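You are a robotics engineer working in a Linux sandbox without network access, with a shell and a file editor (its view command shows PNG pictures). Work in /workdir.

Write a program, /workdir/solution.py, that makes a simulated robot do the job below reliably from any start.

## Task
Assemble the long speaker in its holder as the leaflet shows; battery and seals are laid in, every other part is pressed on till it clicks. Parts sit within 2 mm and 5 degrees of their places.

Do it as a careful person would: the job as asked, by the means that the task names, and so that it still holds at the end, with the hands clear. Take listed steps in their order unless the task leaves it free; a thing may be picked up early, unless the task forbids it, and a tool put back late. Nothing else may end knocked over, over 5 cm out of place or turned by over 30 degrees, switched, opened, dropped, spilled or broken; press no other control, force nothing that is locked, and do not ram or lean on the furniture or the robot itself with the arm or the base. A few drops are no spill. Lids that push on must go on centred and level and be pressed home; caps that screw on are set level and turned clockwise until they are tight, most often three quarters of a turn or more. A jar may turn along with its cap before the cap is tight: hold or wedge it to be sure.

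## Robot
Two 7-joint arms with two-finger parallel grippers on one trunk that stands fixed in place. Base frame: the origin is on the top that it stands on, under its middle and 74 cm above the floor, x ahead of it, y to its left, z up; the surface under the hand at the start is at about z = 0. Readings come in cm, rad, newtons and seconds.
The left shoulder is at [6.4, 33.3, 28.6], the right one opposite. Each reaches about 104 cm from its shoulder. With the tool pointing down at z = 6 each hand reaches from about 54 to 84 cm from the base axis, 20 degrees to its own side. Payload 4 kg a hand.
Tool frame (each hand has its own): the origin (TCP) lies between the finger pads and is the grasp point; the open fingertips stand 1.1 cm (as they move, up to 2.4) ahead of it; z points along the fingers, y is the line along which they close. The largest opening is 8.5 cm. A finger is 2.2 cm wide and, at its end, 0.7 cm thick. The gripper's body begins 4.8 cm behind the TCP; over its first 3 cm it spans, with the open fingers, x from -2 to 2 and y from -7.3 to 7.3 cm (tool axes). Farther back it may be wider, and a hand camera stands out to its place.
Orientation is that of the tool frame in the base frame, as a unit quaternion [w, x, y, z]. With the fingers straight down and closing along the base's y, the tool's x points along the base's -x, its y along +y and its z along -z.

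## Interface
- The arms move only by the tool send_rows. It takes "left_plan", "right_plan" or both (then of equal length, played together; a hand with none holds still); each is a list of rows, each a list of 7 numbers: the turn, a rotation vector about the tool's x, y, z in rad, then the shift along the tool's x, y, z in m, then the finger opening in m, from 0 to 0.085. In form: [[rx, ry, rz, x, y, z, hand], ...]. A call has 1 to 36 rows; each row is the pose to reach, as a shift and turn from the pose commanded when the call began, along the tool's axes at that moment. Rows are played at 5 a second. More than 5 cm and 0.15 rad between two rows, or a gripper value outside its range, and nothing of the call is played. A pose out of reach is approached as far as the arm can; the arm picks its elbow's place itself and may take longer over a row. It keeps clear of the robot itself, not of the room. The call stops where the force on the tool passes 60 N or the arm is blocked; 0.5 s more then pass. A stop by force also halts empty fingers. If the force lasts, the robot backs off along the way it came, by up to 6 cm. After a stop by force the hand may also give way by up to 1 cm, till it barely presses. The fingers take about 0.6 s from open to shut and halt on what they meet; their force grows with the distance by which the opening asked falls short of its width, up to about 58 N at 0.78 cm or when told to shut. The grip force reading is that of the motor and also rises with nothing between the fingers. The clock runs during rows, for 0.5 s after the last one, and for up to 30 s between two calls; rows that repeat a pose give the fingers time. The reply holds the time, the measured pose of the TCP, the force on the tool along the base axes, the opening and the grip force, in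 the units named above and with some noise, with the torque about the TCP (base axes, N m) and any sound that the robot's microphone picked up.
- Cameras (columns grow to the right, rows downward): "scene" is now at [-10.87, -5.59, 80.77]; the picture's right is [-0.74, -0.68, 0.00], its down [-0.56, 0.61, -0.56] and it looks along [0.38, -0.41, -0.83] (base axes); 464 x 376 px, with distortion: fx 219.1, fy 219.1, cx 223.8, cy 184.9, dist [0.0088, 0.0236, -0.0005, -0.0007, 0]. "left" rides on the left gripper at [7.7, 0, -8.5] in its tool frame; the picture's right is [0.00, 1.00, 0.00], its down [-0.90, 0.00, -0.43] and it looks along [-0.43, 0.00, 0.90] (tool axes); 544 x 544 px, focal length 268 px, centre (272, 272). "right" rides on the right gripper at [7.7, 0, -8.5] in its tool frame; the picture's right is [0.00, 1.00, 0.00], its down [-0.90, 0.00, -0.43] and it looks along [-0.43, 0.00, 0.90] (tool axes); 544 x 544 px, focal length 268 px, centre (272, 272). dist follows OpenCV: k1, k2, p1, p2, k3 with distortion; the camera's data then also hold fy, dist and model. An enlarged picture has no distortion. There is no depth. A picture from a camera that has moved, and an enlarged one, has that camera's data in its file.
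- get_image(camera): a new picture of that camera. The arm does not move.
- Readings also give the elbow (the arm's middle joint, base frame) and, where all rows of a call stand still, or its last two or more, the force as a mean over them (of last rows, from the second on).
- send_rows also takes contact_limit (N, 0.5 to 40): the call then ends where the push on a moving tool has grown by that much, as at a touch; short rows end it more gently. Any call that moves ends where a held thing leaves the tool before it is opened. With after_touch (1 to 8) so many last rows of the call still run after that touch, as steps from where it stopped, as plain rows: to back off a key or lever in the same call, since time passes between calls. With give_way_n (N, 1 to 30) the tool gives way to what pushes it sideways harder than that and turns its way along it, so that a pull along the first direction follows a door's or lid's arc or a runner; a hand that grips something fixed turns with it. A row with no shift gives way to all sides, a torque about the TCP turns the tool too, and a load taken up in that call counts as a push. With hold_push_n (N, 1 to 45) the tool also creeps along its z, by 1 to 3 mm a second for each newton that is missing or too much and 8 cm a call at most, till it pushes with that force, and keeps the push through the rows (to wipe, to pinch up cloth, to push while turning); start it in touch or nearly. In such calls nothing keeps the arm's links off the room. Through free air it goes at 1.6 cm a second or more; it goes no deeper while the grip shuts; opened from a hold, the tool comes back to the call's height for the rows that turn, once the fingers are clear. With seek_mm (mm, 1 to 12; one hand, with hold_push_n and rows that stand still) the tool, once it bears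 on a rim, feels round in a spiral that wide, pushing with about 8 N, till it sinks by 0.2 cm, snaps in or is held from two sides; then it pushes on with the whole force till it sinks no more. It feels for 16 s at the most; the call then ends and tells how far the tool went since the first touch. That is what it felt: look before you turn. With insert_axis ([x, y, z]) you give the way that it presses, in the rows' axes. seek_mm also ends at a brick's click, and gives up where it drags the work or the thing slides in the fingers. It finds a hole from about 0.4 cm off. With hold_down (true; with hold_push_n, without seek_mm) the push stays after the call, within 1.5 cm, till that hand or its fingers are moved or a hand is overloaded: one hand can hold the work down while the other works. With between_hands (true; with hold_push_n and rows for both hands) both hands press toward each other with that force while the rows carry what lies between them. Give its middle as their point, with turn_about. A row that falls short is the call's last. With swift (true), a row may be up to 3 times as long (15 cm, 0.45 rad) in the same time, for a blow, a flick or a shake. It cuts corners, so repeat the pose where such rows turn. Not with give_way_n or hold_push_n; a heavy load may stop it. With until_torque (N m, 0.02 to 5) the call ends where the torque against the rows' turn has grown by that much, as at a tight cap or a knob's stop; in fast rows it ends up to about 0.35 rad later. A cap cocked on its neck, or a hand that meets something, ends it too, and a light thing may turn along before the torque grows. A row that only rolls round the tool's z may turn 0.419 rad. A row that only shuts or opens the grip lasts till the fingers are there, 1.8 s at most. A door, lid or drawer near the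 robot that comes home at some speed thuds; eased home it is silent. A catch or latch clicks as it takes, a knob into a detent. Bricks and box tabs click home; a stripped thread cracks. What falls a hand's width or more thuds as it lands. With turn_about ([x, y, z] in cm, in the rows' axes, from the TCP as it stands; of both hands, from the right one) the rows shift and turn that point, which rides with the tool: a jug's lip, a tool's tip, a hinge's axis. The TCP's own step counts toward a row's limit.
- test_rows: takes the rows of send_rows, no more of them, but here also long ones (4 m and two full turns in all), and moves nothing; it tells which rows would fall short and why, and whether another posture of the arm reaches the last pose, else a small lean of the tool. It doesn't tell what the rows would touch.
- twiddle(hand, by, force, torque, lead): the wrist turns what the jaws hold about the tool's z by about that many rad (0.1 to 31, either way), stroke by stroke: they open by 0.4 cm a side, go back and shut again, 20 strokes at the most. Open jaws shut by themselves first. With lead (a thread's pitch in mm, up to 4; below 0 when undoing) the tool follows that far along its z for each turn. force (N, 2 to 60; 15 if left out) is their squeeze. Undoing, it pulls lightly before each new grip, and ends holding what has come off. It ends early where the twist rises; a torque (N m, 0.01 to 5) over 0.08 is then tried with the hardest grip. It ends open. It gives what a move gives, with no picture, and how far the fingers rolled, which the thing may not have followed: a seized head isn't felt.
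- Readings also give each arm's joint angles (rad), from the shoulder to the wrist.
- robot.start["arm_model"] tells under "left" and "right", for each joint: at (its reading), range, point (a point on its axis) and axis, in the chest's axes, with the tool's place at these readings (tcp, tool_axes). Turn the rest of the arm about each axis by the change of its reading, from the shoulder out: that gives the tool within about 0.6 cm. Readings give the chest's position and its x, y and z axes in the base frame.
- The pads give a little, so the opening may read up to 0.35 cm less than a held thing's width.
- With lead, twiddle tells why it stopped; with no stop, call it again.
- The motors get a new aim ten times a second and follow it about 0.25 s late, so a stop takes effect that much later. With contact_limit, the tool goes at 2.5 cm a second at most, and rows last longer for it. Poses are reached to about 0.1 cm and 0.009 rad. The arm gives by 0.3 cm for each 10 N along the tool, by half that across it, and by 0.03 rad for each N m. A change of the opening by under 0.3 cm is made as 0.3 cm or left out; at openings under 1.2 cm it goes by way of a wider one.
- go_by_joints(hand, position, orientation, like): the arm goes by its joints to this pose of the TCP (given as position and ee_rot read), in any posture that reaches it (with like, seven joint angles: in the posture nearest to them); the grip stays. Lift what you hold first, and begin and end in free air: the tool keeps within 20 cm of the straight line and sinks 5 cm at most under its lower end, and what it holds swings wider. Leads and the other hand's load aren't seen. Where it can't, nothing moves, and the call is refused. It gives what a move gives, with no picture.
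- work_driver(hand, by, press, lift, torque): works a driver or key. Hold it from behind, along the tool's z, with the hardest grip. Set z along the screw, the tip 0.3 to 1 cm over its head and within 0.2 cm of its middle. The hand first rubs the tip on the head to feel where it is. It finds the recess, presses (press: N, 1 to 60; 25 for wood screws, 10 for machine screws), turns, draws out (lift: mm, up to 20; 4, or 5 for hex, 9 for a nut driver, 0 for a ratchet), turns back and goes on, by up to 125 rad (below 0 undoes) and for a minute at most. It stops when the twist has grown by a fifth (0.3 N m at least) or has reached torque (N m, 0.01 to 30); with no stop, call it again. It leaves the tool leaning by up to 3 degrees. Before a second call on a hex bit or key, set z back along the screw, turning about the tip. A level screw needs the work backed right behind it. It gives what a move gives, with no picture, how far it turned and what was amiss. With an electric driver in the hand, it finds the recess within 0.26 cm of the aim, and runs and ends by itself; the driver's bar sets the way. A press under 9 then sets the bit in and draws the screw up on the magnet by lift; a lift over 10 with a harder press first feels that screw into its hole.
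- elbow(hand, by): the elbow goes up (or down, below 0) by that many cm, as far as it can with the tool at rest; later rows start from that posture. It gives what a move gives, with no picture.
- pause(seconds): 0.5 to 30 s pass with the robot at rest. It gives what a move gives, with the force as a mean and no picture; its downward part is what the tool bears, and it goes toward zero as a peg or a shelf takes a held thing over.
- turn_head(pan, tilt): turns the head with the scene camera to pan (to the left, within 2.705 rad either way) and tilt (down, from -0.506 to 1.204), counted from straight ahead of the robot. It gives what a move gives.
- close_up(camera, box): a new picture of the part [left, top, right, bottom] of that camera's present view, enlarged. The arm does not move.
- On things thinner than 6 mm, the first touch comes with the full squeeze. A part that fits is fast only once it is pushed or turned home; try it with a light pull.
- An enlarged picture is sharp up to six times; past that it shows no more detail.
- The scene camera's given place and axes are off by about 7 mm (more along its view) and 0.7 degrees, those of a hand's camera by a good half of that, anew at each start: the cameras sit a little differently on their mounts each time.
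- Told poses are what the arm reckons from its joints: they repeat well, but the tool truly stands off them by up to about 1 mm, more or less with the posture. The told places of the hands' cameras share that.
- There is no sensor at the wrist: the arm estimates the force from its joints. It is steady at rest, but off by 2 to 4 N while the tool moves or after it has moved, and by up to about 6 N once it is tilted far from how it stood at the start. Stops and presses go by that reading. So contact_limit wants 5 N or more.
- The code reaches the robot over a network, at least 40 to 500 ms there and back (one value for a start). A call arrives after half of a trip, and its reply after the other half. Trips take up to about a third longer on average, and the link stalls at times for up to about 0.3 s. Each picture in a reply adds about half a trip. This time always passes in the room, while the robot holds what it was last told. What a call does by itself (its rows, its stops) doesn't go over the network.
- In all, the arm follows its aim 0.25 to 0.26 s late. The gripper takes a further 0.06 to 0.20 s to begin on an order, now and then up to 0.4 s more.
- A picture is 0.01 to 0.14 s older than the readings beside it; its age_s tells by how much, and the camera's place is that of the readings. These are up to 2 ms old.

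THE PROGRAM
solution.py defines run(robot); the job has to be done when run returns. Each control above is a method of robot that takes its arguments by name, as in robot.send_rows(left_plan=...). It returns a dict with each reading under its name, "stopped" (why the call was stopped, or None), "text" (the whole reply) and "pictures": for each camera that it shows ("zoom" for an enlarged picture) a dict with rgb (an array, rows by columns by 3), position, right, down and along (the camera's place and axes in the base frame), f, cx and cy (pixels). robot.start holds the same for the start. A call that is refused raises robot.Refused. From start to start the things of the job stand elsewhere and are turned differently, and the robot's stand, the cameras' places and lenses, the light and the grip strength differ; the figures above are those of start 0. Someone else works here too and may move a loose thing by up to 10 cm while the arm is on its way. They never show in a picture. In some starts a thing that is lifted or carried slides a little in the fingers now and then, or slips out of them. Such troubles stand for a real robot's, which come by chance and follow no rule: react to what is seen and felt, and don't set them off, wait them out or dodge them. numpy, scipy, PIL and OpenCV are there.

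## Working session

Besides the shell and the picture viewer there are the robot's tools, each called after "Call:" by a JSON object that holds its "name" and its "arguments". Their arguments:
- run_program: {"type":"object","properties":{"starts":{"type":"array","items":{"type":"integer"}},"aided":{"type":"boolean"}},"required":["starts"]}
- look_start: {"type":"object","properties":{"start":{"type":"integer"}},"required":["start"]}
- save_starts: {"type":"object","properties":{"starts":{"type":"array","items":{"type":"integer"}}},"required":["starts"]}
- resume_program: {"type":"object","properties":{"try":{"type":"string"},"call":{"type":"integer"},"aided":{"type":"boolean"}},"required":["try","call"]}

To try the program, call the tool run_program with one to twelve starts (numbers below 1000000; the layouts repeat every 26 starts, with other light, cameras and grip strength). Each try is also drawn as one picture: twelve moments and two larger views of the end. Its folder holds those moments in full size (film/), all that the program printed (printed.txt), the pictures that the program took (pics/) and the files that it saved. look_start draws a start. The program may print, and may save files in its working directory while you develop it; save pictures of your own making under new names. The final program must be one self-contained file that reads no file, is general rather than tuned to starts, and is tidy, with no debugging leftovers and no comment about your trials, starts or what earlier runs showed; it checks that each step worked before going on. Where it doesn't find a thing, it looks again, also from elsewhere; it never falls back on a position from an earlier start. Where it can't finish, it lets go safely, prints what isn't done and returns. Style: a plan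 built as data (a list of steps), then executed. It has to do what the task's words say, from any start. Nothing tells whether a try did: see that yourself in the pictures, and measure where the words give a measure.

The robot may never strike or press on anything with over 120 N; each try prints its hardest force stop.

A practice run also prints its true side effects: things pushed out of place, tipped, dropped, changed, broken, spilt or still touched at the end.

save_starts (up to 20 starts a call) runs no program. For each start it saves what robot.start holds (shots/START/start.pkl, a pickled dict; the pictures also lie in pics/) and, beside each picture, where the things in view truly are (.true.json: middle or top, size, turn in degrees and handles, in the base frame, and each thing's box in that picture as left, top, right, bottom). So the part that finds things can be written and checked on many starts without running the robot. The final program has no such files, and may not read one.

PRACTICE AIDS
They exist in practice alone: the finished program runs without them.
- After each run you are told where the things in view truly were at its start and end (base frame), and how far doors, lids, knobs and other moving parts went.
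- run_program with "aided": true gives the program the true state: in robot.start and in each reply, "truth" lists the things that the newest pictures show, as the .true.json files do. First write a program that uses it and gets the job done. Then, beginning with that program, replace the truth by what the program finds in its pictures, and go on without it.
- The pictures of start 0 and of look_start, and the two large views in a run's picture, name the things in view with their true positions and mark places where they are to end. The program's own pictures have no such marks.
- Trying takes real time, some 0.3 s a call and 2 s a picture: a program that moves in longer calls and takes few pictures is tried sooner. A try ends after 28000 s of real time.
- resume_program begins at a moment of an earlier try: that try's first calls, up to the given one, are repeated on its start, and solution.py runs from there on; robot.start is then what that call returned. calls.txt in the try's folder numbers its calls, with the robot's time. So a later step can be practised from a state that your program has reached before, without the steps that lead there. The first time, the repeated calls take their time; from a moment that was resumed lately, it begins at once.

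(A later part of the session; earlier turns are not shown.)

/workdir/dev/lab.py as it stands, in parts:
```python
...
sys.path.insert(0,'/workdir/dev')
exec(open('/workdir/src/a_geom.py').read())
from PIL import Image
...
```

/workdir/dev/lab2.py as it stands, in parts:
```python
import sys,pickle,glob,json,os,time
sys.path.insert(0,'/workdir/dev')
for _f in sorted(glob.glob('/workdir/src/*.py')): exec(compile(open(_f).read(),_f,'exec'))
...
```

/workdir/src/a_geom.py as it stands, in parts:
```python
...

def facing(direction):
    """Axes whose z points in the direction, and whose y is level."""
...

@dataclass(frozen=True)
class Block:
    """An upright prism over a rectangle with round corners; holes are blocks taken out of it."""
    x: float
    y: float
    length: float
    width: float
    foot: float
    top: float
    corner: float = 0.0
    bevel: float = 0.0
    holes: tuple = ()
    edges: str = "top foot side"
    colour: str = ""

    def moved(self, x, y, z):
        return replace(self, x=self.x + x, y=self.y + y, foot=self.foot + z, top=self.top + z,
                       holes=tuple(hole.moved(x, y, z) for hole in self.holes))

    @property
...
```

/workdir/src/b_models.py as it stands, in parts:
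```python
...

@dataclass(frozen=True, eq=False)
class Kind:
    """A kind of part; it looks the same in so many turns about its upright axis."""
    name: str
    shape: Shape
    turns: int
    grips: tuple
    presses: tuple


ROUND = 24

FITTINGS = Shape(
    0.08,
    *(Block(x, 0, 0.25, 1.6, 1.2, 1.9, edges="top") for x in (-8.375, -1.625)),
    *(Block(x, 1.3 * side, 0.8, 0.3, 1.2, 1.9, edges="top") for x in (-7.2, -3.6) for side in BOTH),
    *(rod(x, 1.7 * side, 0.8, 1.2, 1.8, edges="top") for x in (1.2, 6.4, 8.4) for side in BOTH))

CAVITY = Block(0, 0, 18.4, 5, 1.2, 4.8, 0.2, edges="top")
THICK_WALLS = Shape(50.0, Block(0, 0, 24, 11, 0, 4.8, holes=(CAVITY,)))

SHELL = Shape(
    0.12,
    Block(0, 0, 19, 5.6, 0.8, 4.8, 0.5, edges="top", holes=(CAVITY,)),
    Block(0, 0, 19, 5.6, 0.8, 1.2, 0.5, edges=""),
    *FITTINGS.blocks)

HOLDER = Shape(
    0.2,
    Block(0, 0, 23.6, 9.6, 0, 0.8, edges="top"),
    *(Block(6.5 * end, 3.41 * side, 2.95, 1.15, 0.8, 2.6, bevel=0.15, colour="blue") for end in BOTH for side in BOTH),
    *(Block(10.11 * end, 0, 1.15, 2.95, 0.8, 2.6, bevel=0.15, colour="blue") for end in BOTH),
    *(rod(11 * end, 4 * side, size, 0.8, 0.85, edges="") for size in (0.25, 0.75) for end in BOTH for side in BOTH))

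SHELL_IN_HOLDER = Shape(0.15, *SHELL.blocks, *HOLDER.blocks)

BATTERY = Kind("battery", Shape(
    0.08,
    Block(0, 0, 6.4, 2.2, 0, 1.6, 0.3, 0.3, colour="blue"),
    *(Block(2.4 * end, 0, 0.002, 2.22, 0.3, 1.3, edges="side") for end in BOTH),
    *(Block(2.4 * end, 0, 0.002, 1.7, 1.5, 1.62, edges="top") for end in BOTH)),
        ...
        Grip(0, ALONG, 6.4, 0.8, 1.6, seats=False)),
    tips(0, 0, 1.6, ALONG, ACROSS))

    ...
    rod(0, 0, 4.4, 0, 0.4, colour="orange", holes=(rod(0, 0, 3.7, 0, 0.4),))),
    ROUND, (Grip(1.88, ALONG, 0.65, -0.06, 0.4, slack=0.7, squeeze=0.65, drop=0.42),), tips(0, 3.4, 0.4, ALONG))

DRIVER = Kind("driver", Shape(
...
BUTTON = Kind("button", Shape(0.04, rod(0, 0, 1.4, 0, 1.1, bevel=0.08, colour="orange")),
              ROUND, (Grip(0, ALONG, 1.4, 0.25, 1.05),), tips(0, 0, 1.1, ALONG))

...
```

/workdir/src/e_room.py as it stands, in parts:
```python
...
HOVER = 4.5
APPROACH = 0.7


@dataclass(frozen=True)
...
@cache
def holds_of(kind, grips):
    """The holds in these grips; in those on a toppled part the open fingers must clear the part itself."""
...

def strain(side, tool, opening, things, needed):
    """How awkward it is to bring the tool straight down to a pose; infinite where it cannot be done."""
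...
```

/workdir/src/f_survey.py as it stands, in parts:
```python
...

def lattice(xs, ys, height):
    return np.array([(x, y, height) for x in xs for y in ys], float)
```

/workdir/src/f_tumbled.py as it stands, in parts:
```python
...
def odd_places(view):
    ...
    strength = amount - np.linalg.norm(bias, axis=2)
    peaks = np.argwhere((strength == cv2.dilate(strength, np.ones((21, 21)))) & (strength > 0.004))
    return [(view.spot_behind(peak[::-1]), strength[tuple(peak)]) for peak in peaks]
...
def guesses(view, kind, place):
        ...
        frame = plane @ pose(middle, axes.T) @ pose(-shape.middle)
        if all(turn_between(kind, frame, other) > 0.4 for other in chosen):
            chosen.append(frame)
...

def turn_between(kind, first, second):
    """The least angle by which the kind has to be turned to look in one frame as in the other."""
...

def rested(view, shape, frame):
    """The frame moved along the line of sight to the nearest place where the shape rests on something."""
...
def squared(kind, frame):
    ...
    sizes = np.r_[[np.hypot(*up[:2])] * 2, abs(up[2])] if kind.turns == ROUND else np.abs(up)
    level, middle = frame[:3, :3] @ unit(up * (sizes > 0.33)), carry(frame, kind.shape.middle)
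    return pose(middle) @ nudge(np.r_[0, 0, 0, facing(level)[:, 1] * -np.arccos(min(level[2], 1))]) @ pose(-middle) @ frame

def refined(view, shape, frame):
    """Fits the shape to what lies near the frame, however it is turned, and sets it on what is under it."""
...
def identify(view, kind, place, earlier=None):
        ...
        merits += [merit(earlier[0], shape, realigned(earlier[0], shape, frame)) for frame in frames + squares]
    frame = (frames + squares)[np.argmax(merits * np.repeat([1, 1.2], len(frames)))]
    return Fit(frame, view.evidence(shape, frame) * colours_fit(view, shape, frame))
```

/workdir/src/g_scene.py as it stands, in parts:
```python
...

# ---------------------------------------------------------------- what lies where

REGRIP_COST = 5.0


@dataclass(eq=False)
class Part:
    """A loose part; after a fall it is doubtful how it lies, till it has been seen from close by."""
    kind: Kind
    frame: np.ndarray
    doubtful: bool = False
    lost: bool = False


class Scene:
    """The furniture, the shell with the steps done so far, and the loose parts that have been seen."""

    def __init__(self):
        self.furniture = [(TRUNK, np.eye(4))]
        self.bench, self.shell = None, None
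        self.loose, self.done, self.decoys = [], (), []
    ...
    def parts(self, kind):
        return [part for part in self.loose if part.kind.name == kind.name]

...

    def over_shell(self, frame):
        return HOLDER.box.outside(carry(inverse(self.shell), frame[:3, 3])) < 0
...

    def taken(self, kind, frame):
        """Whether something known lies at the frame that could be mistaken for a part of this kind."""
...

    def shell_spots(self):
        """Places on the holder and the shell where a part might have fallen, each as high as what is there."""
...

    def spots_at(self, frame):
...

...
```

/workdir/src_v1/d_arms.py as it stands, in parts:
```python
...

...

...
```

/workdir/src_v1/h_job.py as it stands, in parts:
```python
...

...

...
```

View /tmp/m.png

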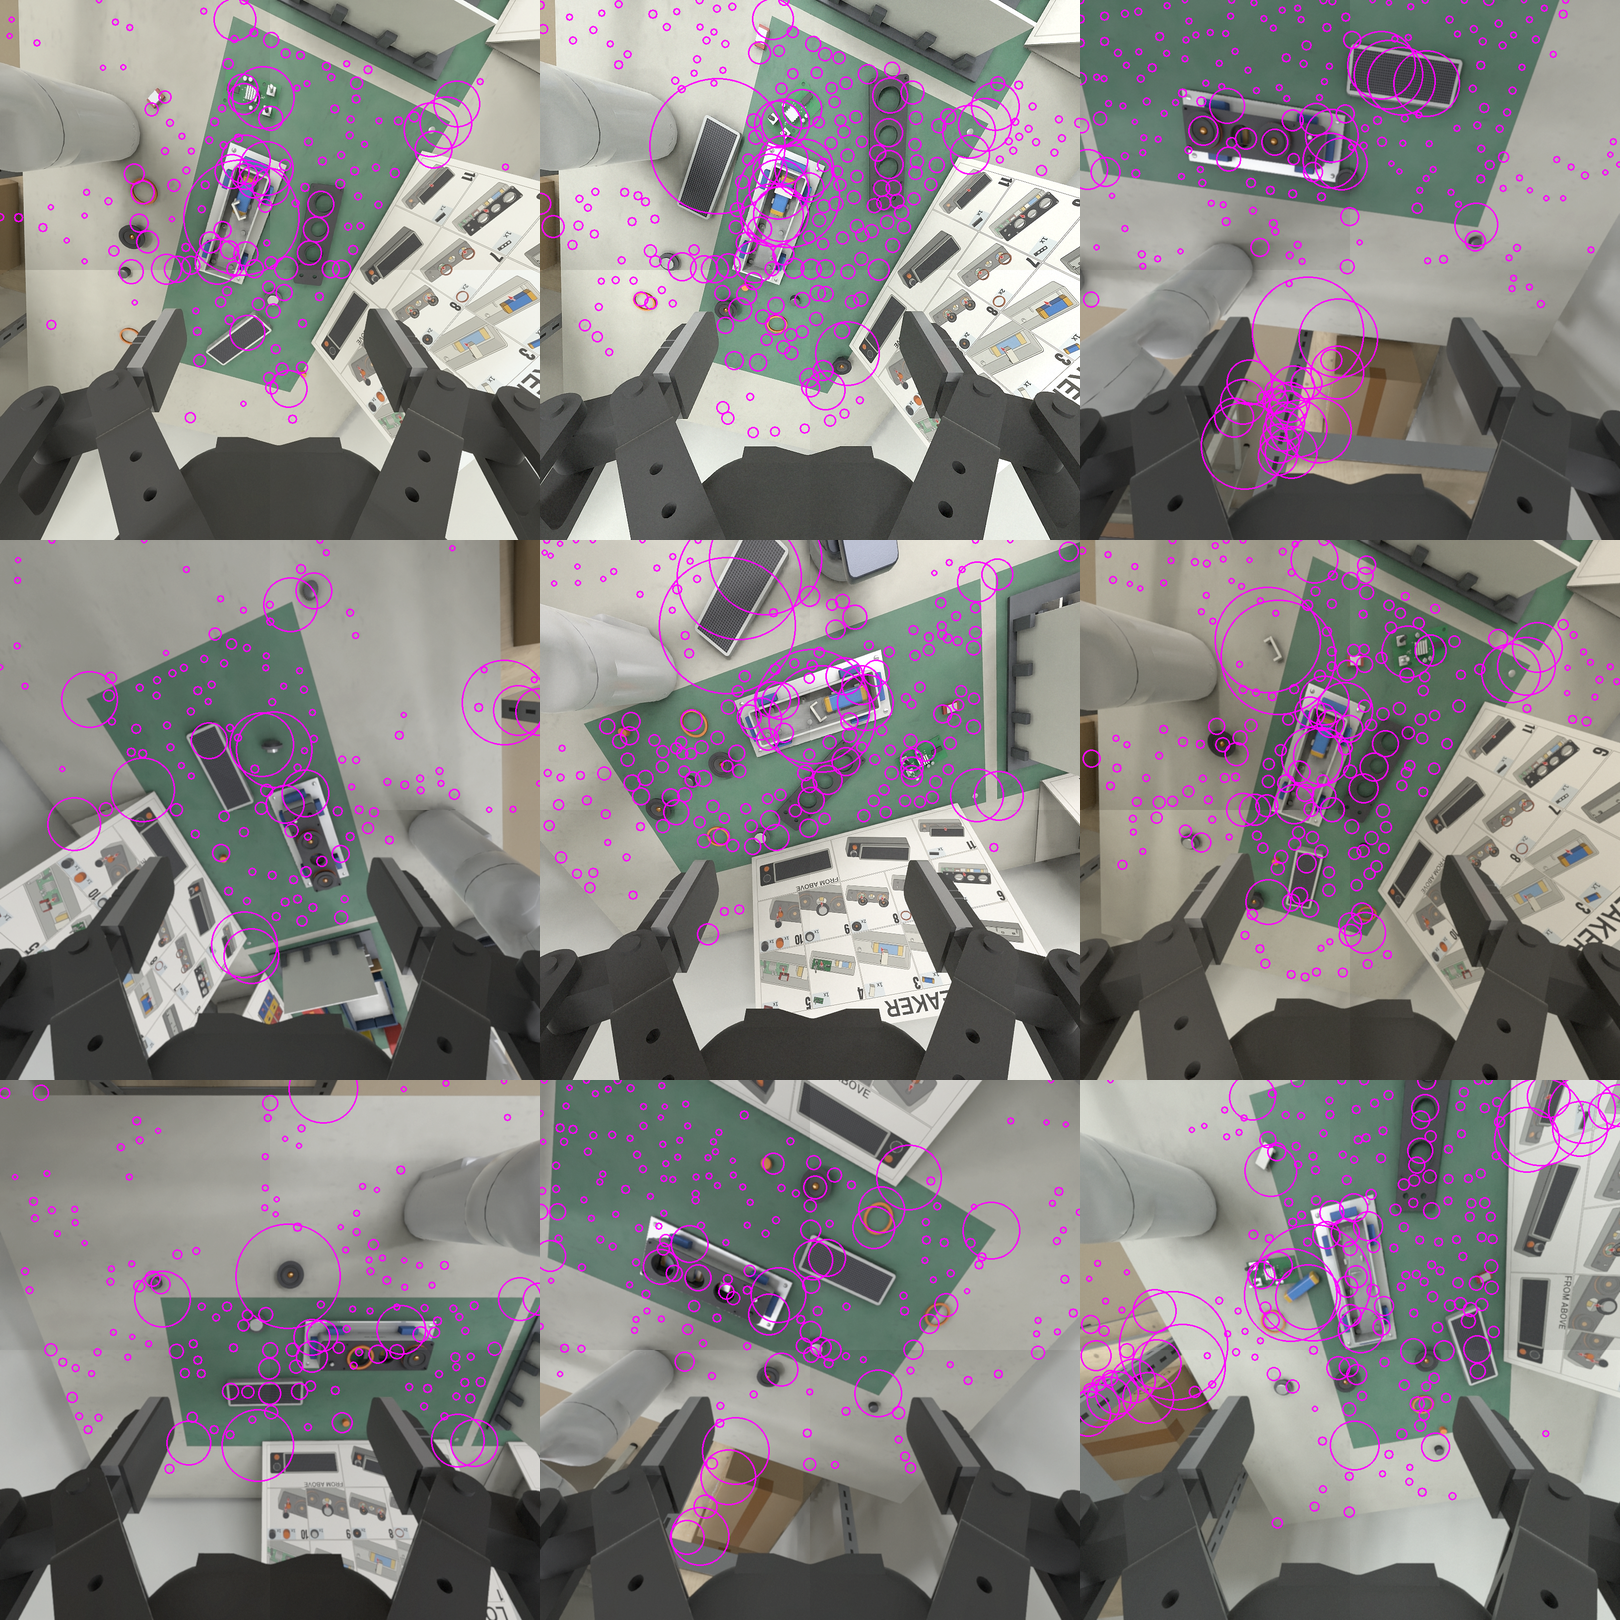

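```bash
cd /workdir && cat > /tmp/e.py <<'E'
import sys; sys.path.insert(0,'/workdir/dev')
from sub import *
sub('src/f_tumbled.py','(strength > 0.004)','(strength > 0.04)')
between('src/f_tumbled.py','def turn_between(kind','def rested(view','')
sub('src/f_tumbled.py','all(turn_between(kind, frame, other) > 0.4 for other in chosen)','all(angle_between(twin_like(kind, frame, other), other) > 0.4 for other in chosen)')
sub('src/f_tumbled.py','''    frame = (frames + squares)[np.argmax(merits * np.repeat([1, 1.2], len(frames)))]
''','''    frame = (frames + squares)[np.argmax(merits * np.repeat([1, 1.2], len(frames)))]
    frame = min(ways_up(kind, frame), key=tilt_of)
''')
sub('src/a_geom.py','''def facing(direction):''','''def angle_between(first, second):
    return np.linalg.norm(step_of(inverse(first) @ second)[3:])


def turned_about(frame, point, rotation):
    """The frame after a turn, given as a rotation vector, about a point of its own."""
    centre = carry(frame, point)
    return nudge(np.r_[centre, rotation]) @ shifted(frame, -centre)


def facing(direction):''')
between('src/f_tumbled.py','    level, middle = frame[:3, :3] @ unit(up','def refined','''    nearly_up = frame[:3, :3] @ unit(up * (sizes > 0.33))
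    return turned_about(frame, kind.shape.middle, -np.arccos(min(nearly_up[2], 1)) * facing(nearly_up)[:, 1])


''')
sub('src/b_models.py','''    """A kind of part; it looks the same in so many turns about its upright axis."""''','''    """A kind of part; it looks the same in so many turns about its upright axis, and if reversible upside down too."""''')
sub('src/b_models.py','''    presses: tuple

''','''    presses: tuple
    reversible: bool = False

''')
sub('src/b_models.py','''    tips(0, 0, 1.6, ALONG, ACROSS))''','''    tips(0, 0, 1.6, ALONG, ACROSS), reversible=True)''')
sub('src/b_models.py','''drop=0.42),), tips(0, 3.4, 0.4, ALONG))''','''drop=0.42),),
    tips(0, 3.4, 0.4, ALONG), reversible=True)''')
sub('src/b_models.py','''tips(0, 0, 1.1, ALONG))''','''tips(0, 0, 1.1, ALONG), reversible=True)''')
between('src/e_room.py','@dataclass(frozen=True)\nclass Hold:','def strain(side','''@dataclass(frozen=True, eq=False)
class Hold:
    """One way to hold a part: the hand, the grip, the lean about the closing line and the tool's pose in the part's frame."""
    side: str
    grip: Grip
    lean: float
    tool: np.ndarray

    @property
    def cost(self):
        return (self.lean / (0.2 if self.lean > 0 else 0.15)) ** 2 + self.grip.cost

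    def resembles(self, other):
        return other is not None and self.side == other.side and np.abs(self.tool - other.tool).max() < 0.25


def tool_on(grip, flip, lean):
    """The tool's pose in a grip, with the camera on one side or, if flipped, on the other."""
    axes = turn("z", grip.direction + (np.pi / 2 if flip else -np.pi / 2)) @ DOWN @ turn("y", lean)
    pad = (PAD + tip_ahead(grip.width) * UP) @ axes.T
    height = grip.low - pad[:, 2].min()
    patch = pad[pad[:, 2] + height <= grip.high].mean(0)
    return pose((grip.x - patch[0], grip.y - patch[1], height), axes)


@cache
def holds_of(kind, grips):
    return [Hold(side, grip, lean, tool_on(grip, flip, lean)) for lean in LEANS for side in SHOULDER for grip in grips
            for flip in (False, True) if not flip or grip.x or grip.y or kind.turns == 1]


def twins(kind, frame):
    """The frames in which the part looks as it does in this one."""
    return [frame @ flat_pose(0, 0, 0, 2 * np.pi * k / kind.turns) for k in range(kind.turns)]


def ways_up(kind, frame):
    return [frame, turned_about(frame, kind.shape.middle, np.pi * frame[:3, 0])] if kind.reversible else [frame]


def twin_like(kind, frame, other):
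    """Of all the frames in which the part looks as in this one, the one that is turned most like the other."""
    frame = max(ways_up(kind, frame), key=lambda way: way[:3, 2] @ other[:3, 2])
    axes, step = frame[:3, :3].T @ other[:3, :3], 1e-6 if kind.turns == ROUND else 2 * np.pi / kind.turns
    return frame @ flat_pose(0, 0, 0, step * round(np.arctan2(axes[1, 0] - axes[0, 1], axes[0, 0] + axes[1, 1]) / step))


def grip_on(skin, low, aside):
    """A grip along x on a skin's points, down to a height and aside of the origin; none where it would not hold."""
    under = skin[(np.abs(skin[:, 1] - aside) < 1.15) & (skin[:, 2] > low - 0.05)]
    inner = under[(np.abs(under[:, 1] - aside) < 0.85) & (under[:, 2] > low + 0.27)]
    if len(inner) < 8 or not np.ptp(under[:, 0]) - 0.15 < np.ptp(inner[:, 0]) < WIDE_OPEN - APPROACH:
        return None
    patches = [inner[side * inner[:, 0] > (side * inner[:, 0]).max() - 0.07, 1:] for side in BOTH]
    start, end = np.max([patch.min(0) for patch in patches], 0), np.min([patch.max(0) for patch in patches], 0)
    width, (y, height) = np.ptp(inner[:, 0]), (start + end) / 2
    skew = np.linalg.norm(np.maximum(start - end, 0)) / max(width, 0.1)
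    cost = 25 * skew + 12 * max(0.8 - (max(end[1], height) - low), 0) + 0.5 * abs(y) + 1.5 * abs(y - aside)
    return None if skew > 0.6 else Grip(inner[:, 0].min() + width / 2, ALONG, round(width, 1), low, max(end[1], height),
                                        seats=False, y=aside, cost=cost)


def grabs(kind, frame):
    """Holds by which a part can be taken however it lies: a ring by its wall, the others by opposite sides."""
    shape = kind.shape
    if kind is SEAL:
        holds = [replace(hold, tool=twin @ hold.tool) for hold in holds_of(kind, kind.grips) for twin in twins(kind, np.eye(4))]
        return [hold for hold in holds if (frame @ hold.tool)[2, 2] < -0.7]
    level = facing(frame[:3, 2])[:, 1] if kind.turns == ROUND else frame[:3, np.abs(frame[2, :3]).argmin()]
    holds = []
    for yaw in np.arctan2(level[1], level[0]) + np.arange(0, np.pi, np.pi / 12):
        base = inverse(frame) @ flat_pose(*carry(frame, shape.middle)[:2], 0, yaw)
        skin = carry(inverse(base), shape.skin)
        lows = np.linspace(skin[:, 2].min() + 0.05, skin[:, 2].max() - 0.45, 4)
        grips = (grip_on(skin, low, share * shape.radius) for low in lows for share in (0, 0.3, -0.3, 0.6, -0.6))
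        for grip, flip, lean in product(filter(None, grips), (False, True), LEANS[np.r_[0, 3:17]]):
            holds += [Hold(side, grip, lean, base @ tool_on(grip, flip, lean)) for side in SHOULDER]
    return holds


def straddles(kind, frame, hold):
    """Whether the open fingers come down clear of the part itself."""
    balls = placed(frame @ hold.tool, gripper_balls(round(hold.grip.width + APPROACH, 2)))
    return clearance(np.vstack([balls + (0, 0, height, 0) for height in (0, 0.3, 0.7)]), [(kind.shape, frame)]) > 0.15


def turned_up(kind, frame, hold):
    """The part's frame after the hold has turned it as far towards upright as the hand can lean."""
    def turned(way):
        axis, up = (frame @ hold.tool)[:3, 1], way[:3, 2]
        angle = (np.arctan2(np.cross(up, UP) @ axis, up[2] - (up @ axis) * axis[2]) + 2.2) % (2 * np.pi) - 2.2
        return nudge(np.r_[0, 0, 0, axis * np.clip(angle, -0.66 - hold.lean, 1.19 - hold.lean)]) @ frame

    return min(map(turned, ways_up(kind, frame)), key=lambda result: lean_of(kind, result))


def lean_of(kind, frame):
    """How far the part is from upright."""
    return min(tilt_of(frame), np.pi - tilt_of(frame)) if kind.reversible else tilt_of(frame)


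def landing(kind, frame, hold):
    """The part's frame, turned as it is, over the origin and as low as the table lets the hold go; and its drop."""
    frame = shifted(frame, -np.r_[carry(frame, kind.shape.middle)[:2], carry(frame, kind.shape.skin)[:, 2].min()])
    drop = max(-bottom(frame @ hold.tool, gripper_balls(round(hold.grip.width, 2))), 0)
    return shifted(frame, drop * UP), drop


''')
sub('src/e_room.py','''APPROACH = 0.7
''','''APPROACH = 0.7
PAD = grid(np.array([-1.1, 0, -2]), np.array([1.1, 0, 0]), 0.05)
''')
# ---- scene
between('src/g_scene.py','@dataclass(eq=False)\nclass Part:','class Scene:','''@dataclass(eq=False)
class Part:
    """A loose part. One that has fallen keeps the view in which it was found; a doubtful one may be something else."""
    kind: Kind
    frame: np.ndarray
    view: View = None
    doubtful: bool = False
    lost: bool = False

    @property
    def middle(self):
        return carry(self.frame, self.kind.shape.middle)


''')
sub('src/g_scene.py','part.kind.name == kind.name','part.kind is kind')
between('src/g_scene.py','    def over_shell(self, frame):','    def taken(self','''    def over_shell(self, place):
        return HOLDER.box.outside(carry(inverse(self.shell), place)) < 0

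    def align(self, view):
        """Puts the shell where this view shows it, so that what else the view shows fits in with it."""
        found = find([view], in_holder(self.done), self.shell, (0.25, 0.25, 0.02, 0, 0, 0.003), grain=0.08)
        if found.match > 0.45 and len(view.edges(in_holder(self.done), found.frame)[0]) > 80:
            self.shell = on_table(found.frame)

''')
sub('src/g_scene.py','''

# ---------------------------------------------------------------- what lies where''','''

@cache
def in_holder(steps):
    return Shape(0.15, *assembly(steps).blocks, *HOLDER.blocks)


# ---------------------------------------------------------------- what lies where''')
between('src/g_scene.py','    def shell_spots(self):','    def seat_strain','''    def free_places(self, part):
        """Places on the table where the part can lie with room round it, the nearest first."""
        places = carry(self.bench, lattice(range(-24, 41, 4), range(-24, 21, 4), 0))
        places = [place for place in places if clearance(as_balls([place], part.kind.shape.radius), self.things(part)) > 2.5]
        return sorted(places, key=lambda place: np.linalg.norm(place - [part.middle, self.shell[:3, 3]], axis=1).sum())

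    def spot_for(self, part, first, lie=np.eye(4), second=None):
        """A frame at which the first hold can lay the part down in that lie, and the second can take it up."""
        things, start = self.things(part), joints_for(first.side, part.frame @ first.tool)
        for place in self.free_places(part):
            frames = [flat_pose(*place, yaw) @ lie for yaw in np.arange(0, 2 * np.pi, np.pi / 12)]
            for frame in sorted(frames, key=lambda frame: np.abs(joints_for(first.side, frame @ first.tool) - start).max()):
                if best_twin(first, [frame], first.grip.width + 1.0, things, 0.8)[0] < 1.5 and (second is None or best_twin(
                        second, twins(part.kind, frame) if tilt_of(lie) < UPRIGHT else [frame],
                        second.grip.width + 1.0, things, 0.8)[0] < 1.5):
                    return frame
        return None

    def pick_strain(self, hold, part, frames, slack=0.0):
        """Loose things may be brushed aside for a pick, but not the shell or the holder."""
        inside = CAVITY.outside(carry(inverse(self.shell), part.middle)) < 0
        things = [*self.things(part), (THICK_WALLS if inside else SHELL.hull, self.shell)]
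        needed = (-0.03 if self.over_shell(part.middle) else -0.3) - slack
        return best_twin(hold, frames, hold.grip.width + APPROACH, things, needed)

''')
sub('src/g_scene.py','REGRIP_COST = 5.0\n','REGRIP_COST = 5.0\nUPRIGHT = 0.04\n')
sub('src/f_survey.py','''def lattice(xs, ys, height):
    return np.array([(x, y, height) for x in xs for y in ys], float)''','''def lattice(xs, ys):
    return np.array([(x, y, 0) for x in xs for y in ys], float)''')
import re
for f in ('src/g_scene.py','src/h_job.py'):
    s=open(f).read(); s=re.sub(r'(lattice\(range\([^)]*\), range\([^)]*\)), 0\)',r'\1)',s); open(f,'w').write(s)
# ---- job
J='src/h_job.py'
sub(J,'''        self.hold, self.failed_holds = None, []
        self.spots, self.unseen = None, None
''','''        self.hold, self.failed_holds, self.pressed_in_vain = None, [], False
        self.spots, self.unseen, self.tried = None, None, []
''')
between(J,'    def travel(self, hand, goal):','    @staticmethod\n    def swing(','''    def travel(self, hand, goal):
        """Takes the hand to the goal: an empty one high and by the joints, a full one along a low line if it can."""
        balls, things = gripper_balls(round(hand.width, 1)), self.scene.obstacles(hand.part)
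        if hand.part:
            balls = np.vstack([balls, placed(hand.held, balls_of(hand.part.kind.shape))])
        floor = 26 if self.scene.shell is None else 2.5 if hand.part else 10
        far = np.abs(joints_for(hand.side, goal) - hand.joints).max() > 0.35
        tipping = abs(goal[2, 2] - hand.pose[2, 2]) > 0.3
        moves = (self.swing, self.glide) if far and (tipping or not hand.part) else (self.glide, self.swing)
        if not any(move(hand, goal, balls, things, floor) for move in moves):
            raise Trouble(f"there is no way for the {hand.side} hand")

    @staticmethod
    def glide(hand, goal, balls, things, floor):
        way = route(hand, goal, balls, things, min(floor, max(bottom(tool, balls) for tool in (hand.pose, goal))))
        stops = [way[0], *way, way[-1], goal] if way else []
        for first in range(0, len(stops), 12):
            hand.lift_elbow()
            try:
                hand.go(*stops[first:first + 12], stride=1.5 if hand.part else 3.0)
            except OutOfReach:
                return False
        return bool(way)

''')
sub(J,'''        start, way = swing_route(hand, goal, balls, things, floor)''','''        start, way = swing_route(hand, goal, balls, things, max(floor, 5))''')
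sub('src/d_arms.py','''def joints_for(side, tool):''','''class OutOfReach(Trouble):
    """The arm could not follow a move in the posture that it had."""


def joints_for(side, tool):''')
sub('src/d_arms.py','''            raise Trouble(f"the {self.side} hand did not arrive: {stopped}")

    def swing_to''','''            raise (Trouble if self.stopped else OutOfReach)(f"the {self.side} hand did not arrive: {stopped}")

    def swing_to''')
between(J,'    def search_round(self, place, kind):','    def sight_shell(self','''    def search_round(self, place, kind):
        """Forgets what is lost, and looks for a part of that kind however it lies, first near the place."""
        scene = self.scene
        scene.loose = [part for part in scene.loose if not part.lost]
        self.spots, self.tried = np.vstack([scene.table_spots(), scene.shell_spots()]), []
        self.unseen = 0.03 + np.exp(-(np.linalg.norm(self.spots[:, :2] - place[:2], axis=1) / 10) ** 2)
        self.survey([kind], kind)

    def take_stock(self, overview, fallen=None):
        """Forgets the parts that are gone from the view, and adds the missing ones that it shows."""
        scene = self.scene
        scene.align(overview)
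        for part in [part for part in scene.loose if part.view is None]:
            view = overview.among(scene.things(part))
            shown = view.shows(carry(part.frame, part.kind.shape.corners + 0.1 * UP))
            found = locate(view, part.kind, part.frame) if shown.mean() > 0.5 else Fit(part.frame, 0.0)
            if found.match > 0.3:
                part.frame = on_table(found.frame)
            elif shown.all():
                scene.loose.remove(part)
        for kind in sorted(filter(scene.missing, KINDS), key=lambda kind: kind is fallen):
            (self.pick_out_fallen if kind is fallen else self.pick_out_upright)(overview.among(scene.things()), kind)
        self.unseen *= 1 - 0.9 * in_sight(self.hand.pose, self.spots, scene.things())

    def pick_out_upright(self, view, kind):
        """Takes an enlarged look at each of the likeliest sightings of a kind, and keeps the best ones as parts."""
        scene, looks = self.scene, []
        spots = self.spots[view.shows(self.spots + 0.5 * UP) & (self.spots[:, 2] == 0)]
        seen = [found.frame for found in sightings(view, kind.shape, kind.turns, spots)[:4]
                if found.match > 0.3 and not scene.taken(kind, found.frame)] if len(spots) else []
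        while seen and scene.missing(kind):
            frame, seen = seen[0], [other for other in seen if gap(other, seen[0]) > 1.5]
            looks.append(recognise(self.hand.look_at(kind.shape, frame, 1.5, scene.things()), kind, frame[:3, 3]))
            for found in sorted(looks, key=lambda found: -found.match):
                if found.match > (0.65 if seen else 0.42) and scene.missing(kind) and not scene.taken(kind, found.frame):
                    scene.loose.append(Part(kind, on_table(found.frame), doubtful=found.match < 0.6))

    def pick_out_fallen(self, view, kind):
        """Takes an enlarged look at the oddest places in the view, and keeps what looks most like the kind."""
        scene, looks = self.scene, []
        fixed, reach = [view.known[0], *scene.furniture], kind.shape.radius
        places = [(place, strength * self.interest(place)) for place, strength in odd_places(view)
                  if clearance(as_balls([place]), fixed) > 0.8]
        places = [place for place, interest in sorted(places, key=lambda pair: -pair[1]) if interest > 0]
        while places and len(looks) < 5 and all(found.match < 0.55 for found, _ in looks):
            place, places = places[0], [other for other in places if np.linalg.norm((other - places[0])[:2]) > 1.3 * reach]
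            self.tried.append(place)
            close = self.hand.look_at(kind.shape, pose(place), 1.5 * reach, scene.things())
            found = identify(close, kind, place)
            looks.append((replace(found, match=found.match * (not scene.taken(kind, found.frame))), close))
        for found, close in sorted(looks, key=lambda look: -look[0].match)[:1]:
            if found.match > 0.42:
                scene.loose.append(Part(kind, found.frame, close, doubtful=found.match < 0.55))

    def interest(self, place):
        """How likely a place is for what is sought: less so where it has been looked for, and on other parts."""
        gaps = np.linalg.norm(self.spots[:, :2] - place[:2], axis=1)
        covered = clearance(as_balls([place]), [(part.kind.shape, part.frame) for part in self.scene.loose]) < 0.4
        doubts = covered + sum(np.linalg.norm((place - other)[:2]) < 2 for other in self.tried)
        return (gaps.min() < 3) * np.sqrt(self.unseen[gaps.argmin()]) * 0.4 ** doubts

''')
sub(J,'''        leeway = 0.12, 0.12, 0.05, 0.002, 0.002, 0.005''','''        leeway = 0.2, 0.2, 0.05, 0.002, 0.002, 0.005''')
sub(J,'''        self.shell = found.frame
''','''        self.shell, scene.shell = found.frame, on_table(found.frame)
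''')
sub(J,'''        if found.match < 0.45 or not colours_fit(view, shape, found.frame):''','''        if found.match < 0.45 or not (colours_fit(view, shape, found.frame) or view.evidence(shape, found.frame) > 0.55):''')
between(J,'    def ranked(self, kind','    def aim_at_seat','''    def bother(self, hold):
        """What a hold costs wherever it is used: more with the idle hand, and where the like has failed."""
        return hold.cost + 1.5 * (hold.side != self.hand.side) + 3 * sum(map(hold.resembles, self.failed_holds))

    def ranked(self, kind, grips, strain_of):
        """The feasible holds with their costs, the cheapest first."""
        costs = {hold: self.bother(hold) + strain_of(hold)[0] for hold in holds_of(kind, tuple(grips))}
        return {hold: costs[hold] for hold in sorted(costs, key=costs.get) if costs[hold] < np.inf}

    def ways_to_seat(self, step, part):
        """Ways to pick an upright part: for its seat at once, or to regrip it at a spot."""
        scene, kind = self.scene, part.kind
        picking = self.ranked(kind, kind.grips, lambda hold: scene.pick_strain(hold, part, twins(kind, part.frame)))
        seating = self.ranked(kind, [grip for grip in kind.grips if grip.seats], lambda hold: scene.seat_strain(hold, step, part))
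        frames = {hold: scene.pick_strain(hold, part, twins(kind, part.frame))[1] for hold in picking}
        ways = [Way(seating[second] + picking[first], part, frames[first], first)
                for second in seating for first in picking if replace(first, tool=None) == replace(second, tool=None)]
        pairs = [(picking[first] + 2 * seating[second] + REGRIP_COST, first, second)
                 for first in list(picking)[:3] for second in list(seating)[:2]]
        for cost, first, second in sorted(pairs, key=lambda pair: pair[0]):
            if all(cost < way.cost for way in ways) and (spot := scene.spot_for(part, first, second=second)) is not None:
                ways.append(Way(cost, part, frames[first], first, spot))
        return ways

    def ways_to_right(self, part):
        """A way to pick a part however it lies: to turn it towards upright, or to lay it where that can be done."""
        scene, kind, frame = self.scene, part.kind, part.frame
        plans = [(self.bother(hold) + unfinished(lean_of(kind, turned), lean_of(kind, frame)), hold, turned)
                 for hold in grabs(kind, frame) for turned in (turned_up(kind, frame, hold), frame)]
        plans.sort(key=lambda plan: plan[0])
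        handiest = next(hold for _, hold, _ in plans if straddles(kind, frame, hold))
        for hopeful in (True, False):
            strains = ((scene.pick_strain(hold, part, [frame])[0], cost, hold, turned) for cost, hold, turned in plans
                       if (turned is not frame) == hopeful and straddles(kind, frame, hold))
            feasible = [(cost + strain + 8 * drop, hold, lie)
                        for strain, cost, hold, turned in islice((entry for entry in strains if entry[0] < np.inf), 25)
                        for lie, drop in [landing(kind, turned, hold)]]
            for cost, hold, lie in sorted(feasible, key=lambda entry: entry[0])[:4]:
                stuck = lean_of(kind, lie) > max(lean_of(kind, frame) - 0.5, 0.45)
                if (spot := scene.spot_for(part, hold, lie, handiest if stuck else None)) is not None:
                    return [Way(cost + REGRIP_COST, part, frame, hold, spot)]
        return []

    def choose(self, step):
        """The handiest way to pick a part for the step; one that has fallen comes first."""
        ways, parts = [], self.scene.parts(step.kind)
        for part in [part for part in parts if part.view] or parts:
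            ways += tilt_of(part.frame) < UPRIGHT and self.ways_to_seat(step, part) or self.ways_to_right(part)
        if not ways:
            raise Trouble("no hand can take it from where it lies" if parts else "it is not to be found")
        return min(ways, key=lambda way: way.cost)

    # -- handling parts

    def inspect(self, way):
        """Brings the hand over the part and looks at it; tells whether it lies as the hold needs it to."""
        scene, part, kind, self.hold = self.scene, way.part, way.part.kind, way.hold
        opening = min(way.hold.grip.width + 2.5, WIDE_OPEN)
        hand = self.bring(way.hold.side, max(opening, 5.0) if part.view else opening, shifted(way.frame @ way.hold.tool, HOVER * UP))
        if HOLDER.box.outside(carry(inverse(scene.shell), part.middle)) < 2:
            scene.align(hand.look_at(HOLDER, scene.shell, 0))
        view = hand.look_at(kind.shape, way.frame, 1.0, scene.things(part))
        found = identify(view, kind, part.middle, (part.view, way.frame)) if part.view else locate(view, kind, way.frame)
        if found.match < (0.33 if part.view and not part.doubtful else 0.4):
            scene.decoys += [part.frame] * part.doubtful
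            scene.loose.remove(part)
            raise Trouble("it is no longer where it was")
        part.frame = twin_like(kind, found.frame, way.frame) if part.view else on_table(found.frame)
        part.frame, part.doubtful = min(ways_up(kind, part.frame), key=lambda frame: tilt_of(frame) > np.pi - 0.5), False
        return (angle_between(part.frame, way.frame) < 0.2 and (way.spot is not None or tilt_of(part.frame) < UPRIGHT)
                and scene.pick_strain(way.hold, part, [part.frame], 0.08)[0] < np.inf)

    def take(self, part, hold):
        """Closes the fingers on the part that the hand is over."""
        hand, grip, tool = self.hand, hold.grip, part.frame @ hold.tool
        hand.opening = grip.width + APPROACH
        depth = carry(part.frame, part.kind.shape.skin)[:, 2].max() - bottom(tool, gripper_balls(round(hand.opening, 2)))
        hand.go(shifted(tool, (depth + 0.5) * UP), contact_limit=15)
        if hand.follow([tool, tool], 0.4, contact_limit=10) and hand.pose[2, 3] > tool[2, 3] + 0.2:
            raise Trouble("the fingers meet something")
        hand.set_opening(grip.width - grip.squeeze)
        while not grip.seats and hand.width < hand.opening + 0.12 and hand.opening > max(grip.width - 1.5, 0.2):
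            hand.set_opening(hand.opening - 0.4)
        hand.part, hand.held, part.view = part, inverse(hand.pose) @ part.frame, None
        hand.feel_part()

    def sight_held(self, leeway):
        """Finds how the part really lies in the hand."""
        hand, part, shape = self.hand, self.hand.part, self.hand.part.kind.shape
        view, pads = hand.look_at(shape, part.frame, 0.6), hand.pose @ pose((0, 0, tip_ahead(hand.width) - 0.3))
        steady = fit([view], shape, part.frame, leeway, pads)
        moved = find([view], shape, part.frame, (0.25, 0.05, 0.25, 0.01, 0.08, 0.02), pads)
        slid = moved.match > steady.match + 0.1 and view.apart(shape, steady.frame, moved.frame) > 0.12
        part.frame = moved.frame if slid else steady.frame
        hand.held = inverse(hand.pose) @ part.frame
        if slid or steady.match < 0.28:
            raise Trouble("it has slid in the fingers")

    def lay_down(self, spot):
        """Puts the held part on the table; how it lies is not known unless it was set down upright."""
        hand, part = self.hand, self.hand.part
        goal = spot @ inverse(hand.held)
        self.travel(hand, shifted(goal, 2.5 * UP))
        if not hand.follow([shifted(goal, 0.9 * UP)], 0.6, contact_limit=10):
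            hand.follow([shifted(goal, -0.5 * UP)], 0.15, contact_limit=6)
        part.lost = tilt_of(spot) > 3 * UPRIGHT or abs(hand.pose[2, 3] - goal[2, 3]) > 0.3
        hand.part, part.frame = None, on_table(part.frame)
        hand.set_opening(hand.width + 1.0)
        hand.rise(HOVER)

    def fetch(self, step):
        """Takes a part for the step, upright and in a hold that can seat it."""
        for _ in range(10):
            way = self.choose(step)
            if self.inspect(way):
                hand = self.hand
                self.take(way.part, way.hold)
                if way.spot is None:
                    self.sight_held((0.1, 0.025 + abs(hand.width - way.hold.grip.width), 0.025, 0.005, 0.005, 0.02))
                    hand.rise(1.5)
                    return way.part
                hand.rise(1.5)
                self.lay_down(way.spot)
                if way.part.lost:
                    self.search_round(way.spot[:3, 3], step.kind)
        raise Trouble("no hold suits it")

''')
sub(J,'''                for second in seating for first in picking if replace(first, tool=None) == replace(second, tool=None)]''','''XX''')
sub(J,'''        ways = [Way(seating[second] + picking[first], part, frames[first], first)
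XX''','''        ways = [Way(seating[hold] + picking[hold], part, frames[hold], hold) for hold in seating if hold in picking]''')
sub(J,'''        seating = self.ranked(kind, [grip for grip in kind.grips if grip.seats], lambda hold: scene.seat_strain(hold, step, part))''','''        seating = self.ranked(kind, kind.grips, lambda hold: scene.seat_strain(hold, step, part))''')
sub(J,'holds_of(kind, tuple(grips))','holds_of(kind, grips)')
sub('src/g_scene.py','''    def seat_strain(self, hold, step, part, wrist=None):
''','''    def seat_strain(self, hold, step, part, wrist=None):
        if not hold.grip.seats:
            return np.inf, None
''')
sub('src/g_scene.py','''    def free_places(self, part):''','''    def shell_spots(self):
        """Places on the holder and the shell where a part might have fallen, each as high as what is there."""
        spots = lattice(np.arange(-11, 11.1, 2.75), (-4.3, 0, 4.3)) + 0.8 * UP
        for block in assembly(self.done).blocks:
            spots[:, 2] = np.maximum(spots[:, 2], block.top * (block.outside(spots) < 0))
        return carry(self.shell, spots)

    def free_places(self, part):''')
sub(J,'''class Job:
''','''@dataclass
class Way:
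    """A part, the frame of it that a hold is to take, and the spot where it is laid down if not at its seat."""
    cost: float
    part: Part
    frame: np.ndarray
    hold: Hold
    spot: np.ndarray = None


def unfinished(lean, before):
    """The cost of setting a part down at a lean, from which it falls either upright or into another lie."""
    if lean < 0.45:
        return 15 * lean ** 2
    return 10 + 3 * lean + 30 * max(lean - 1.5, 0) if lean < before - 0.5 else 35


class Job:
''')
between(J,'    def let_go(self):','    def wipe(self','''    def let_go(self):
        """Frees the fingers; where the shell leaves them no room to open, they slide off the part's end."""
        hand, grip = self.hand, self.hold.grip
        hand.part = None
        for slide in (grip.slide, 0.8, 0.8):
            hand.set_opening(grip.width + grip.slack + 0.1 * (grip.slide > 0))
            if grip.slide:
                hand.follow([shifted(hand.pose, self.scene.shell[:3, 0] * slide)] * 2, 0.25)
                hand.set_opening(grip.width - 0.6)
            if hand.width < hand.opening + 0.3:
                break
        hand.follow([shifted(hand.pose, 4 * UP)], 0.5)

    def put_in(self, step):
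        """Takes a part to the step's seat and leaves it there."""
        part = self.fetch(step)
        goal = self.aim_at_seat(step)
        self.lower(step, goal)
        if step.clicks and not self.hold.grip.drop:
            self.hand.press(13, self.hand.pose[2, 3] - goal[2, 3] + 0.15)
        self.let_go()
        self.pressed_in_vain = False
        return part

''')
between(J,'    def press_home(self, step, part):','        if step.collar:','''    def hover_to_press(self, step, part):
        """Brings a hand over the step's seat; gives the tool pose in which its fingertips are on the seated part."""
        seats, things = twins(step.kind, self.shell @ pose(step.seat)), self.scene.things(part)
        choices = self.ranked(step.kind, step.kind.presses, lambda hold: best_twin(hold, seats, hold.grip.width, things, 0.05))
        if not choices:
            raise Trouble("no hand can press it")
        hold = next(iter(choices))
        tool = best_twin(hold, seats, hold.grip.width, things, 0.05)[1] @ hold.tool
        self.bring(hold.side, hold.grip.width, shifted(tool, HOVER * UP))
        return tool

    def press_home(self, step, part):
        """Presses the part with the fingertips: firmly where it has to click, else lightly."""
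        tool, hand = self.hover_to_press(step, part), self.hand
''')
between(J,'    def install(self, step, part, clicks):','def run(robot):','''    def install(self, step, part, clicks):
        """Puts a part in, unless one already lies at the seat, and presses till it is home."""
        part = part or self.put_in(step)
        for _ in range(3):
            if not step.clicks or self.clicks() == clicks:
                self.press_home(step, part)
            if self.clicks() > clicks if step.clicks else self.sits(step, part):
                self.scene.loose.remove(part)
                self.scene.done += (step,)
                return
        self.pressed_in_vain = True
        raise Trouble("it does not click" if step.clicks else "it lies askew")

    def free_hand(self):
        """Backs the hand off, and lays down what it holds."""
        hand = self.hand
        if not hand.part:
            hand.set_opening(max(hand.opening, hand.width + 0.3))
        hand.follow([shifted(hand.pose, HOVER * UP)], 0.5, contact_limit=20)
        if hand.part:
            hold = replace(self.hold, tool=inverse(hand.held))
            spot = self.scene.spot_for(hand.part, hold, landing(hand.part.kind, hand.part.frame, hold)[0])
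            if spot is None:
                raise Trouble("there is no place to lay it down")
            self.lay_down(spot)

    def left_in_seat(self, step):
        """The part that lies at the step's seat and only has to be pressed, if there is one."""
        self.shell = self.scene.shell
        for part in self.scene.parts(step.kind):
            if not self.pressed_in_vain and gap(pose(part.middle), self.shell @ pose(step.seat)) < 0.8:
                self.hover_to_press(step, part)
                frame, aside, above = self.sight_seat(step)
                if aside < 0.3 and above < step.entry + 0.3:
                    part.frame, part.lost = frame, False
                    return part
        return None

    def recover(self, step, clicks):
        """Empties the hand and looks again round the place of the trouble; gives a part that has got into its seat."""
        scene, place = self.scene, self.hand.pose[:3, 3]
        self.failed_holds.append(self.hold)
        if step.clicks and self.clicks() > clicks:
            self.hand.part = None
            self.free_hand()
            return min(scene.parts(step.kind), key=lambda part: gap(part.frame, scene.shell @ pose(step.seat)))
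        self.free_hand()
        if part := self.left_in_seat(step):
            return part
        for part in scene.parts(step.kind):
            part.lost |= part.view is not None or scene.over_shell(part.middle)
        self.search_round(place, step.kind)
        return self.left_in_seat(step)

    def perform(self, step):
        self.failed_holds, self.pressed_in_vain, clicks = [], False, self.clicks()
        for attempt in range(ATTEMPTS):
            try:
                return self.install(step, self.recover(step, clicks) if attempt else None, clicks)
            except Trouble as trouble:
                print(f"{step.name}: {trouble}")
        raise Trouble(f"the {step.name} could not be put in")


''')
E
python /tmp/e.py && cat > dev/t26.py <<'E'
# planning for fallen parts
exec(open('/workdir/dev/lab2.py').read())
class H: side='right'
def job_of(st):
    j=Job.__new__(Job); j.scene=scene_of(st); j.hand=H; j.failed_holds=[]; return j
def lying(kind,x,y,z,rv,yaw):
    f=flat_pose(0,0,0,np.radians(yaw))@nudge(np.r_[0,0,0,np.radians(rv)]); return shifted(f,np.array([x,y,z])-np.r_[carry(f,kind.shape.middle)[:2],carry(f,kind.shape.skin)[:,2].min()])
def plan(j,kind,frame,tag=''):
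    j.scene.loose=[p for p in j.scene.loose if p.kind is not kind]; p=Part(kind,frame,1); j.scene.loose.append(p); t=time.time()
    step=next(s for s in PLAN if s.kind is kind)
    try:
        w=j.choose(step); g=w.hold.grip
        print(tag,kind.name,'tilt %d'%np.degrees(tilt_of(frame)),'%.1fs cost %.1f'%(time.time()-t,w.cost),w.hold.side,'lean %d w %.1f depth %.2f gcost %.1f y %.1f'%(np.degrees(w.hold.lean),g.width,g.high-g.low,g.cost,g.y),'->',None if w.spot is None else (w.spot[:3,3].round(1),round(np.degrees(lean_of(kind,w.spot))),'drop %.2f'%carry(w.spot,kind.shape.skin)[:,2].min()))
    except Trouble as e: print(tag,kind.name,e,'%.1fs'%(time.time()-t))
    j.scene.loose.remove(p)
if __name__=='__main__':
    j=job_of(load('/workdir/runs/044_start38/034_identify_clip1.pkl')['state'])
    plan(j,CLIP,lying(CLIP,28.9,-37.2,2.8,(0,90,0),-138),'on battery')
    plan(j,CLIP,lying(CLIP,29,-34.2,1.8,(0,0,0),90),'straddling')
    plan(j,CLIP,lying(CLIP,29.7,-39.6,1.2,(0,90,0),-72),'floor')
    for kind,rv in ((CLIP,(0,90,0)),(CLIP,(0,180,0)),(CLIP,(90,0,0)),(MODULE,(90,0,0)),(MODULE,(180,0,0)),(MODULE,(0,90,0)),(BATTERY,(90,0,0)),(BATTERY,(0,20,0)),(DRIVER,(0,59.5,0)),(DRIVER,(0,180,0)),(DISC,(0,180,0)),(DISC,(0,90,0)),(BUTTON,(0,90,0)),(KNOB,(0,90,0)),(KNOB,(0,180,0)),(SEAL,(0,12,0)),(BOARD,(0,15,0)),(BOARD,(70,0,0)),(BAFFLE,(12,0,0)),(GRILLE,(0,5,0))):
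        plan(j,kind,lying(kind,38,-24,0,rv,40))
E
python dev/t26.py
```

```text
on battery clip tilt 89 2.6s cost 22.1 right lean 10 w 3.2 depth 1.05 gcost 2.0 y 0.0 -> (array([ 16.3, -16.3,   1. ]), 43, 'drop 0.00')
straddling clip tilt 0 11.6s cost 13.5 right lean -10 w 1.4 depth 0.45 gcost 4.5 y -0.5 -> (array([ 36.6, -24. ,   0. ]), 0, 'drop 0.00')
floor clip tilt 89 7.4s cost 35.1 right lean -10 w 1.3 depth 0.75 gcost 9.7 y 0.5 -> (array([ 16.5, -15.4,   1.4]), 61, 'drop -0.00')
 clip tilt 89 1.6s cost 7.6 right lean -10 w 2.9 depth 1.35 gcost 0.6 y -0.5 -> (array([ 16.5, -16. ,   0.1]), 12, 'drop -0.00')
 clip tilt 180 2.0s cost 29.3 right lean -20 w 1.4 depth 1.25 gcost 1.0 y 1.0 -> (array([ 44.4, -16.6,   1.5]), 92, 'drop -0.00')
 clip tilt 89 2.2s cost 7.2 right lean 0 w 1.4 depth 1.25 gcost 0.0 y 0.0 -> (array([ 16.3, -16. ,   0.5]), 22, 'drop 0.00')
 module tilt 89 1.9s cost 8.2 right lean -10 w 2.4 depth 1.35 gcost 1.2 y -0.9 -> (array([ 32.5, -56. ,   0.1]), 12, 'drop 0.00')
 module tilt 180 1.8s cost 28.6 right lean -20 w 1.4 depth 0.95 gcost 0.3 y -0.4 -> (array([ 48.3, -16.4,   1.2]), 92, 'drop 0.00')
 module tilt 89 2.2s cost 7.9 right lean -10 w 1.4 depth 1.08 gcost 0.9 y -0.4 -> (array([ 32.5, -56. ,   0.2]), 12, 'drop 0.00')
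 battery tilt 89 1.4s cost 7.3 right lean 0 w 6.4 depth 0.79 gcost 0.1 y 0.0 -> (array([ 48.4, -68.2,   0.4]), 22, 'drop -0.00')
 battery tilt 20 0.8s cost 5.2 right lean 0 w 2.2 depth 0.81 gcost 0.2 y 0.0 -> (array([ 36.6, -20. ,   0. ]), 0, 'drop -0.00')
 driver tilt 59 0.8s cost 5.7 right lean 0 w 4.4 depth 2.51 gcost 0.7 y -1.0 -> (array([ 40.6, -20. ,   0. ]), 0, 'drop -0.00')
 driver tilt 180 1.3s cost 28.3 right lean -20 w 2.2 depth 1.10 gcost 0.0 y 0.0 -> (array([ 28.2, -61.2,   2.3]), 92, 'drop -0.00')
 bass disc tilt 180 1.6s cost 28.3 right lean -20 w 3.6 depth 1.05 gcost 0.0 y 0.0 -> (array([ 28.3, -60.8,   1.8]), 92, 'drop 0.00')
 bass disc tilt 89 1.3s cost 7.6 right lean 0 w 3.6 depth 1.21 gcost 0.2 y 0.0 -> (array([ 24.4, -64.2,   0.5]), 22, 'drop 0.03')
 button tilt 89 2.7s cost 7.8 right lean -10 w 1.4 depth 0.85 gcost 0.8 y -0.7 -> (array([ 32.5, -56. ,   0.1]), 12, 'drop -0.00')
 knob tilt 89 1.8s cost 7.5 right lean -10 w 2.0 depth 1.28 gcost 0.5 y -0.5 -> (array([ 32.5, -56. ,   0.2]), 12, 'drop -0.00')
 knob tilt 180 2.5s cost 31.0 right lean -20 w 2.0 depth 1.12 gcost 0.0 y 0.0 -> (array([ 31.9, -56.1,   1.4]), 92, 'drop 0.33')
 seal tilt 12 0.4s cost 5.0 right lean 0 w 0.7 depth 0.46 gcost 0.0 y 0.0 -> (array([ 36.6, -20. ,   0.1]), 3, 'drop -0.00')
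 board tilt 15 0.5s cost 6.6 right lean 0 w 3.2 depth 1.57 gcost 1.6 y -3.1 -> (array([ 36.6, -20. ,   0. ]), 0, 'drop -0.00')
 board tilt 70 0.7s cost 5.8 right lean 0 w 0.6 depth 3.16 gcost 0.8 y -1.5 -> (array([ 44.6, -20.1,   0.1]), 2, 'drop -0.00')
 baffle tilt 12 0.3s cost 9.1 right lean 0 w 5.6 depth 1.24 gcost 3.5 y 0.0 -> (array([ 16.8, -63.9,   0.5]), 12, 'drop 0.00')
 grille tilt 4 0.4s cost 5.0 right lean 0 w 5.6 depth 1.46 gcost 0.0 y 0.0 -> (array([ 40.6, -60. ,   0. ]), 0, 'drop 0.00')
```

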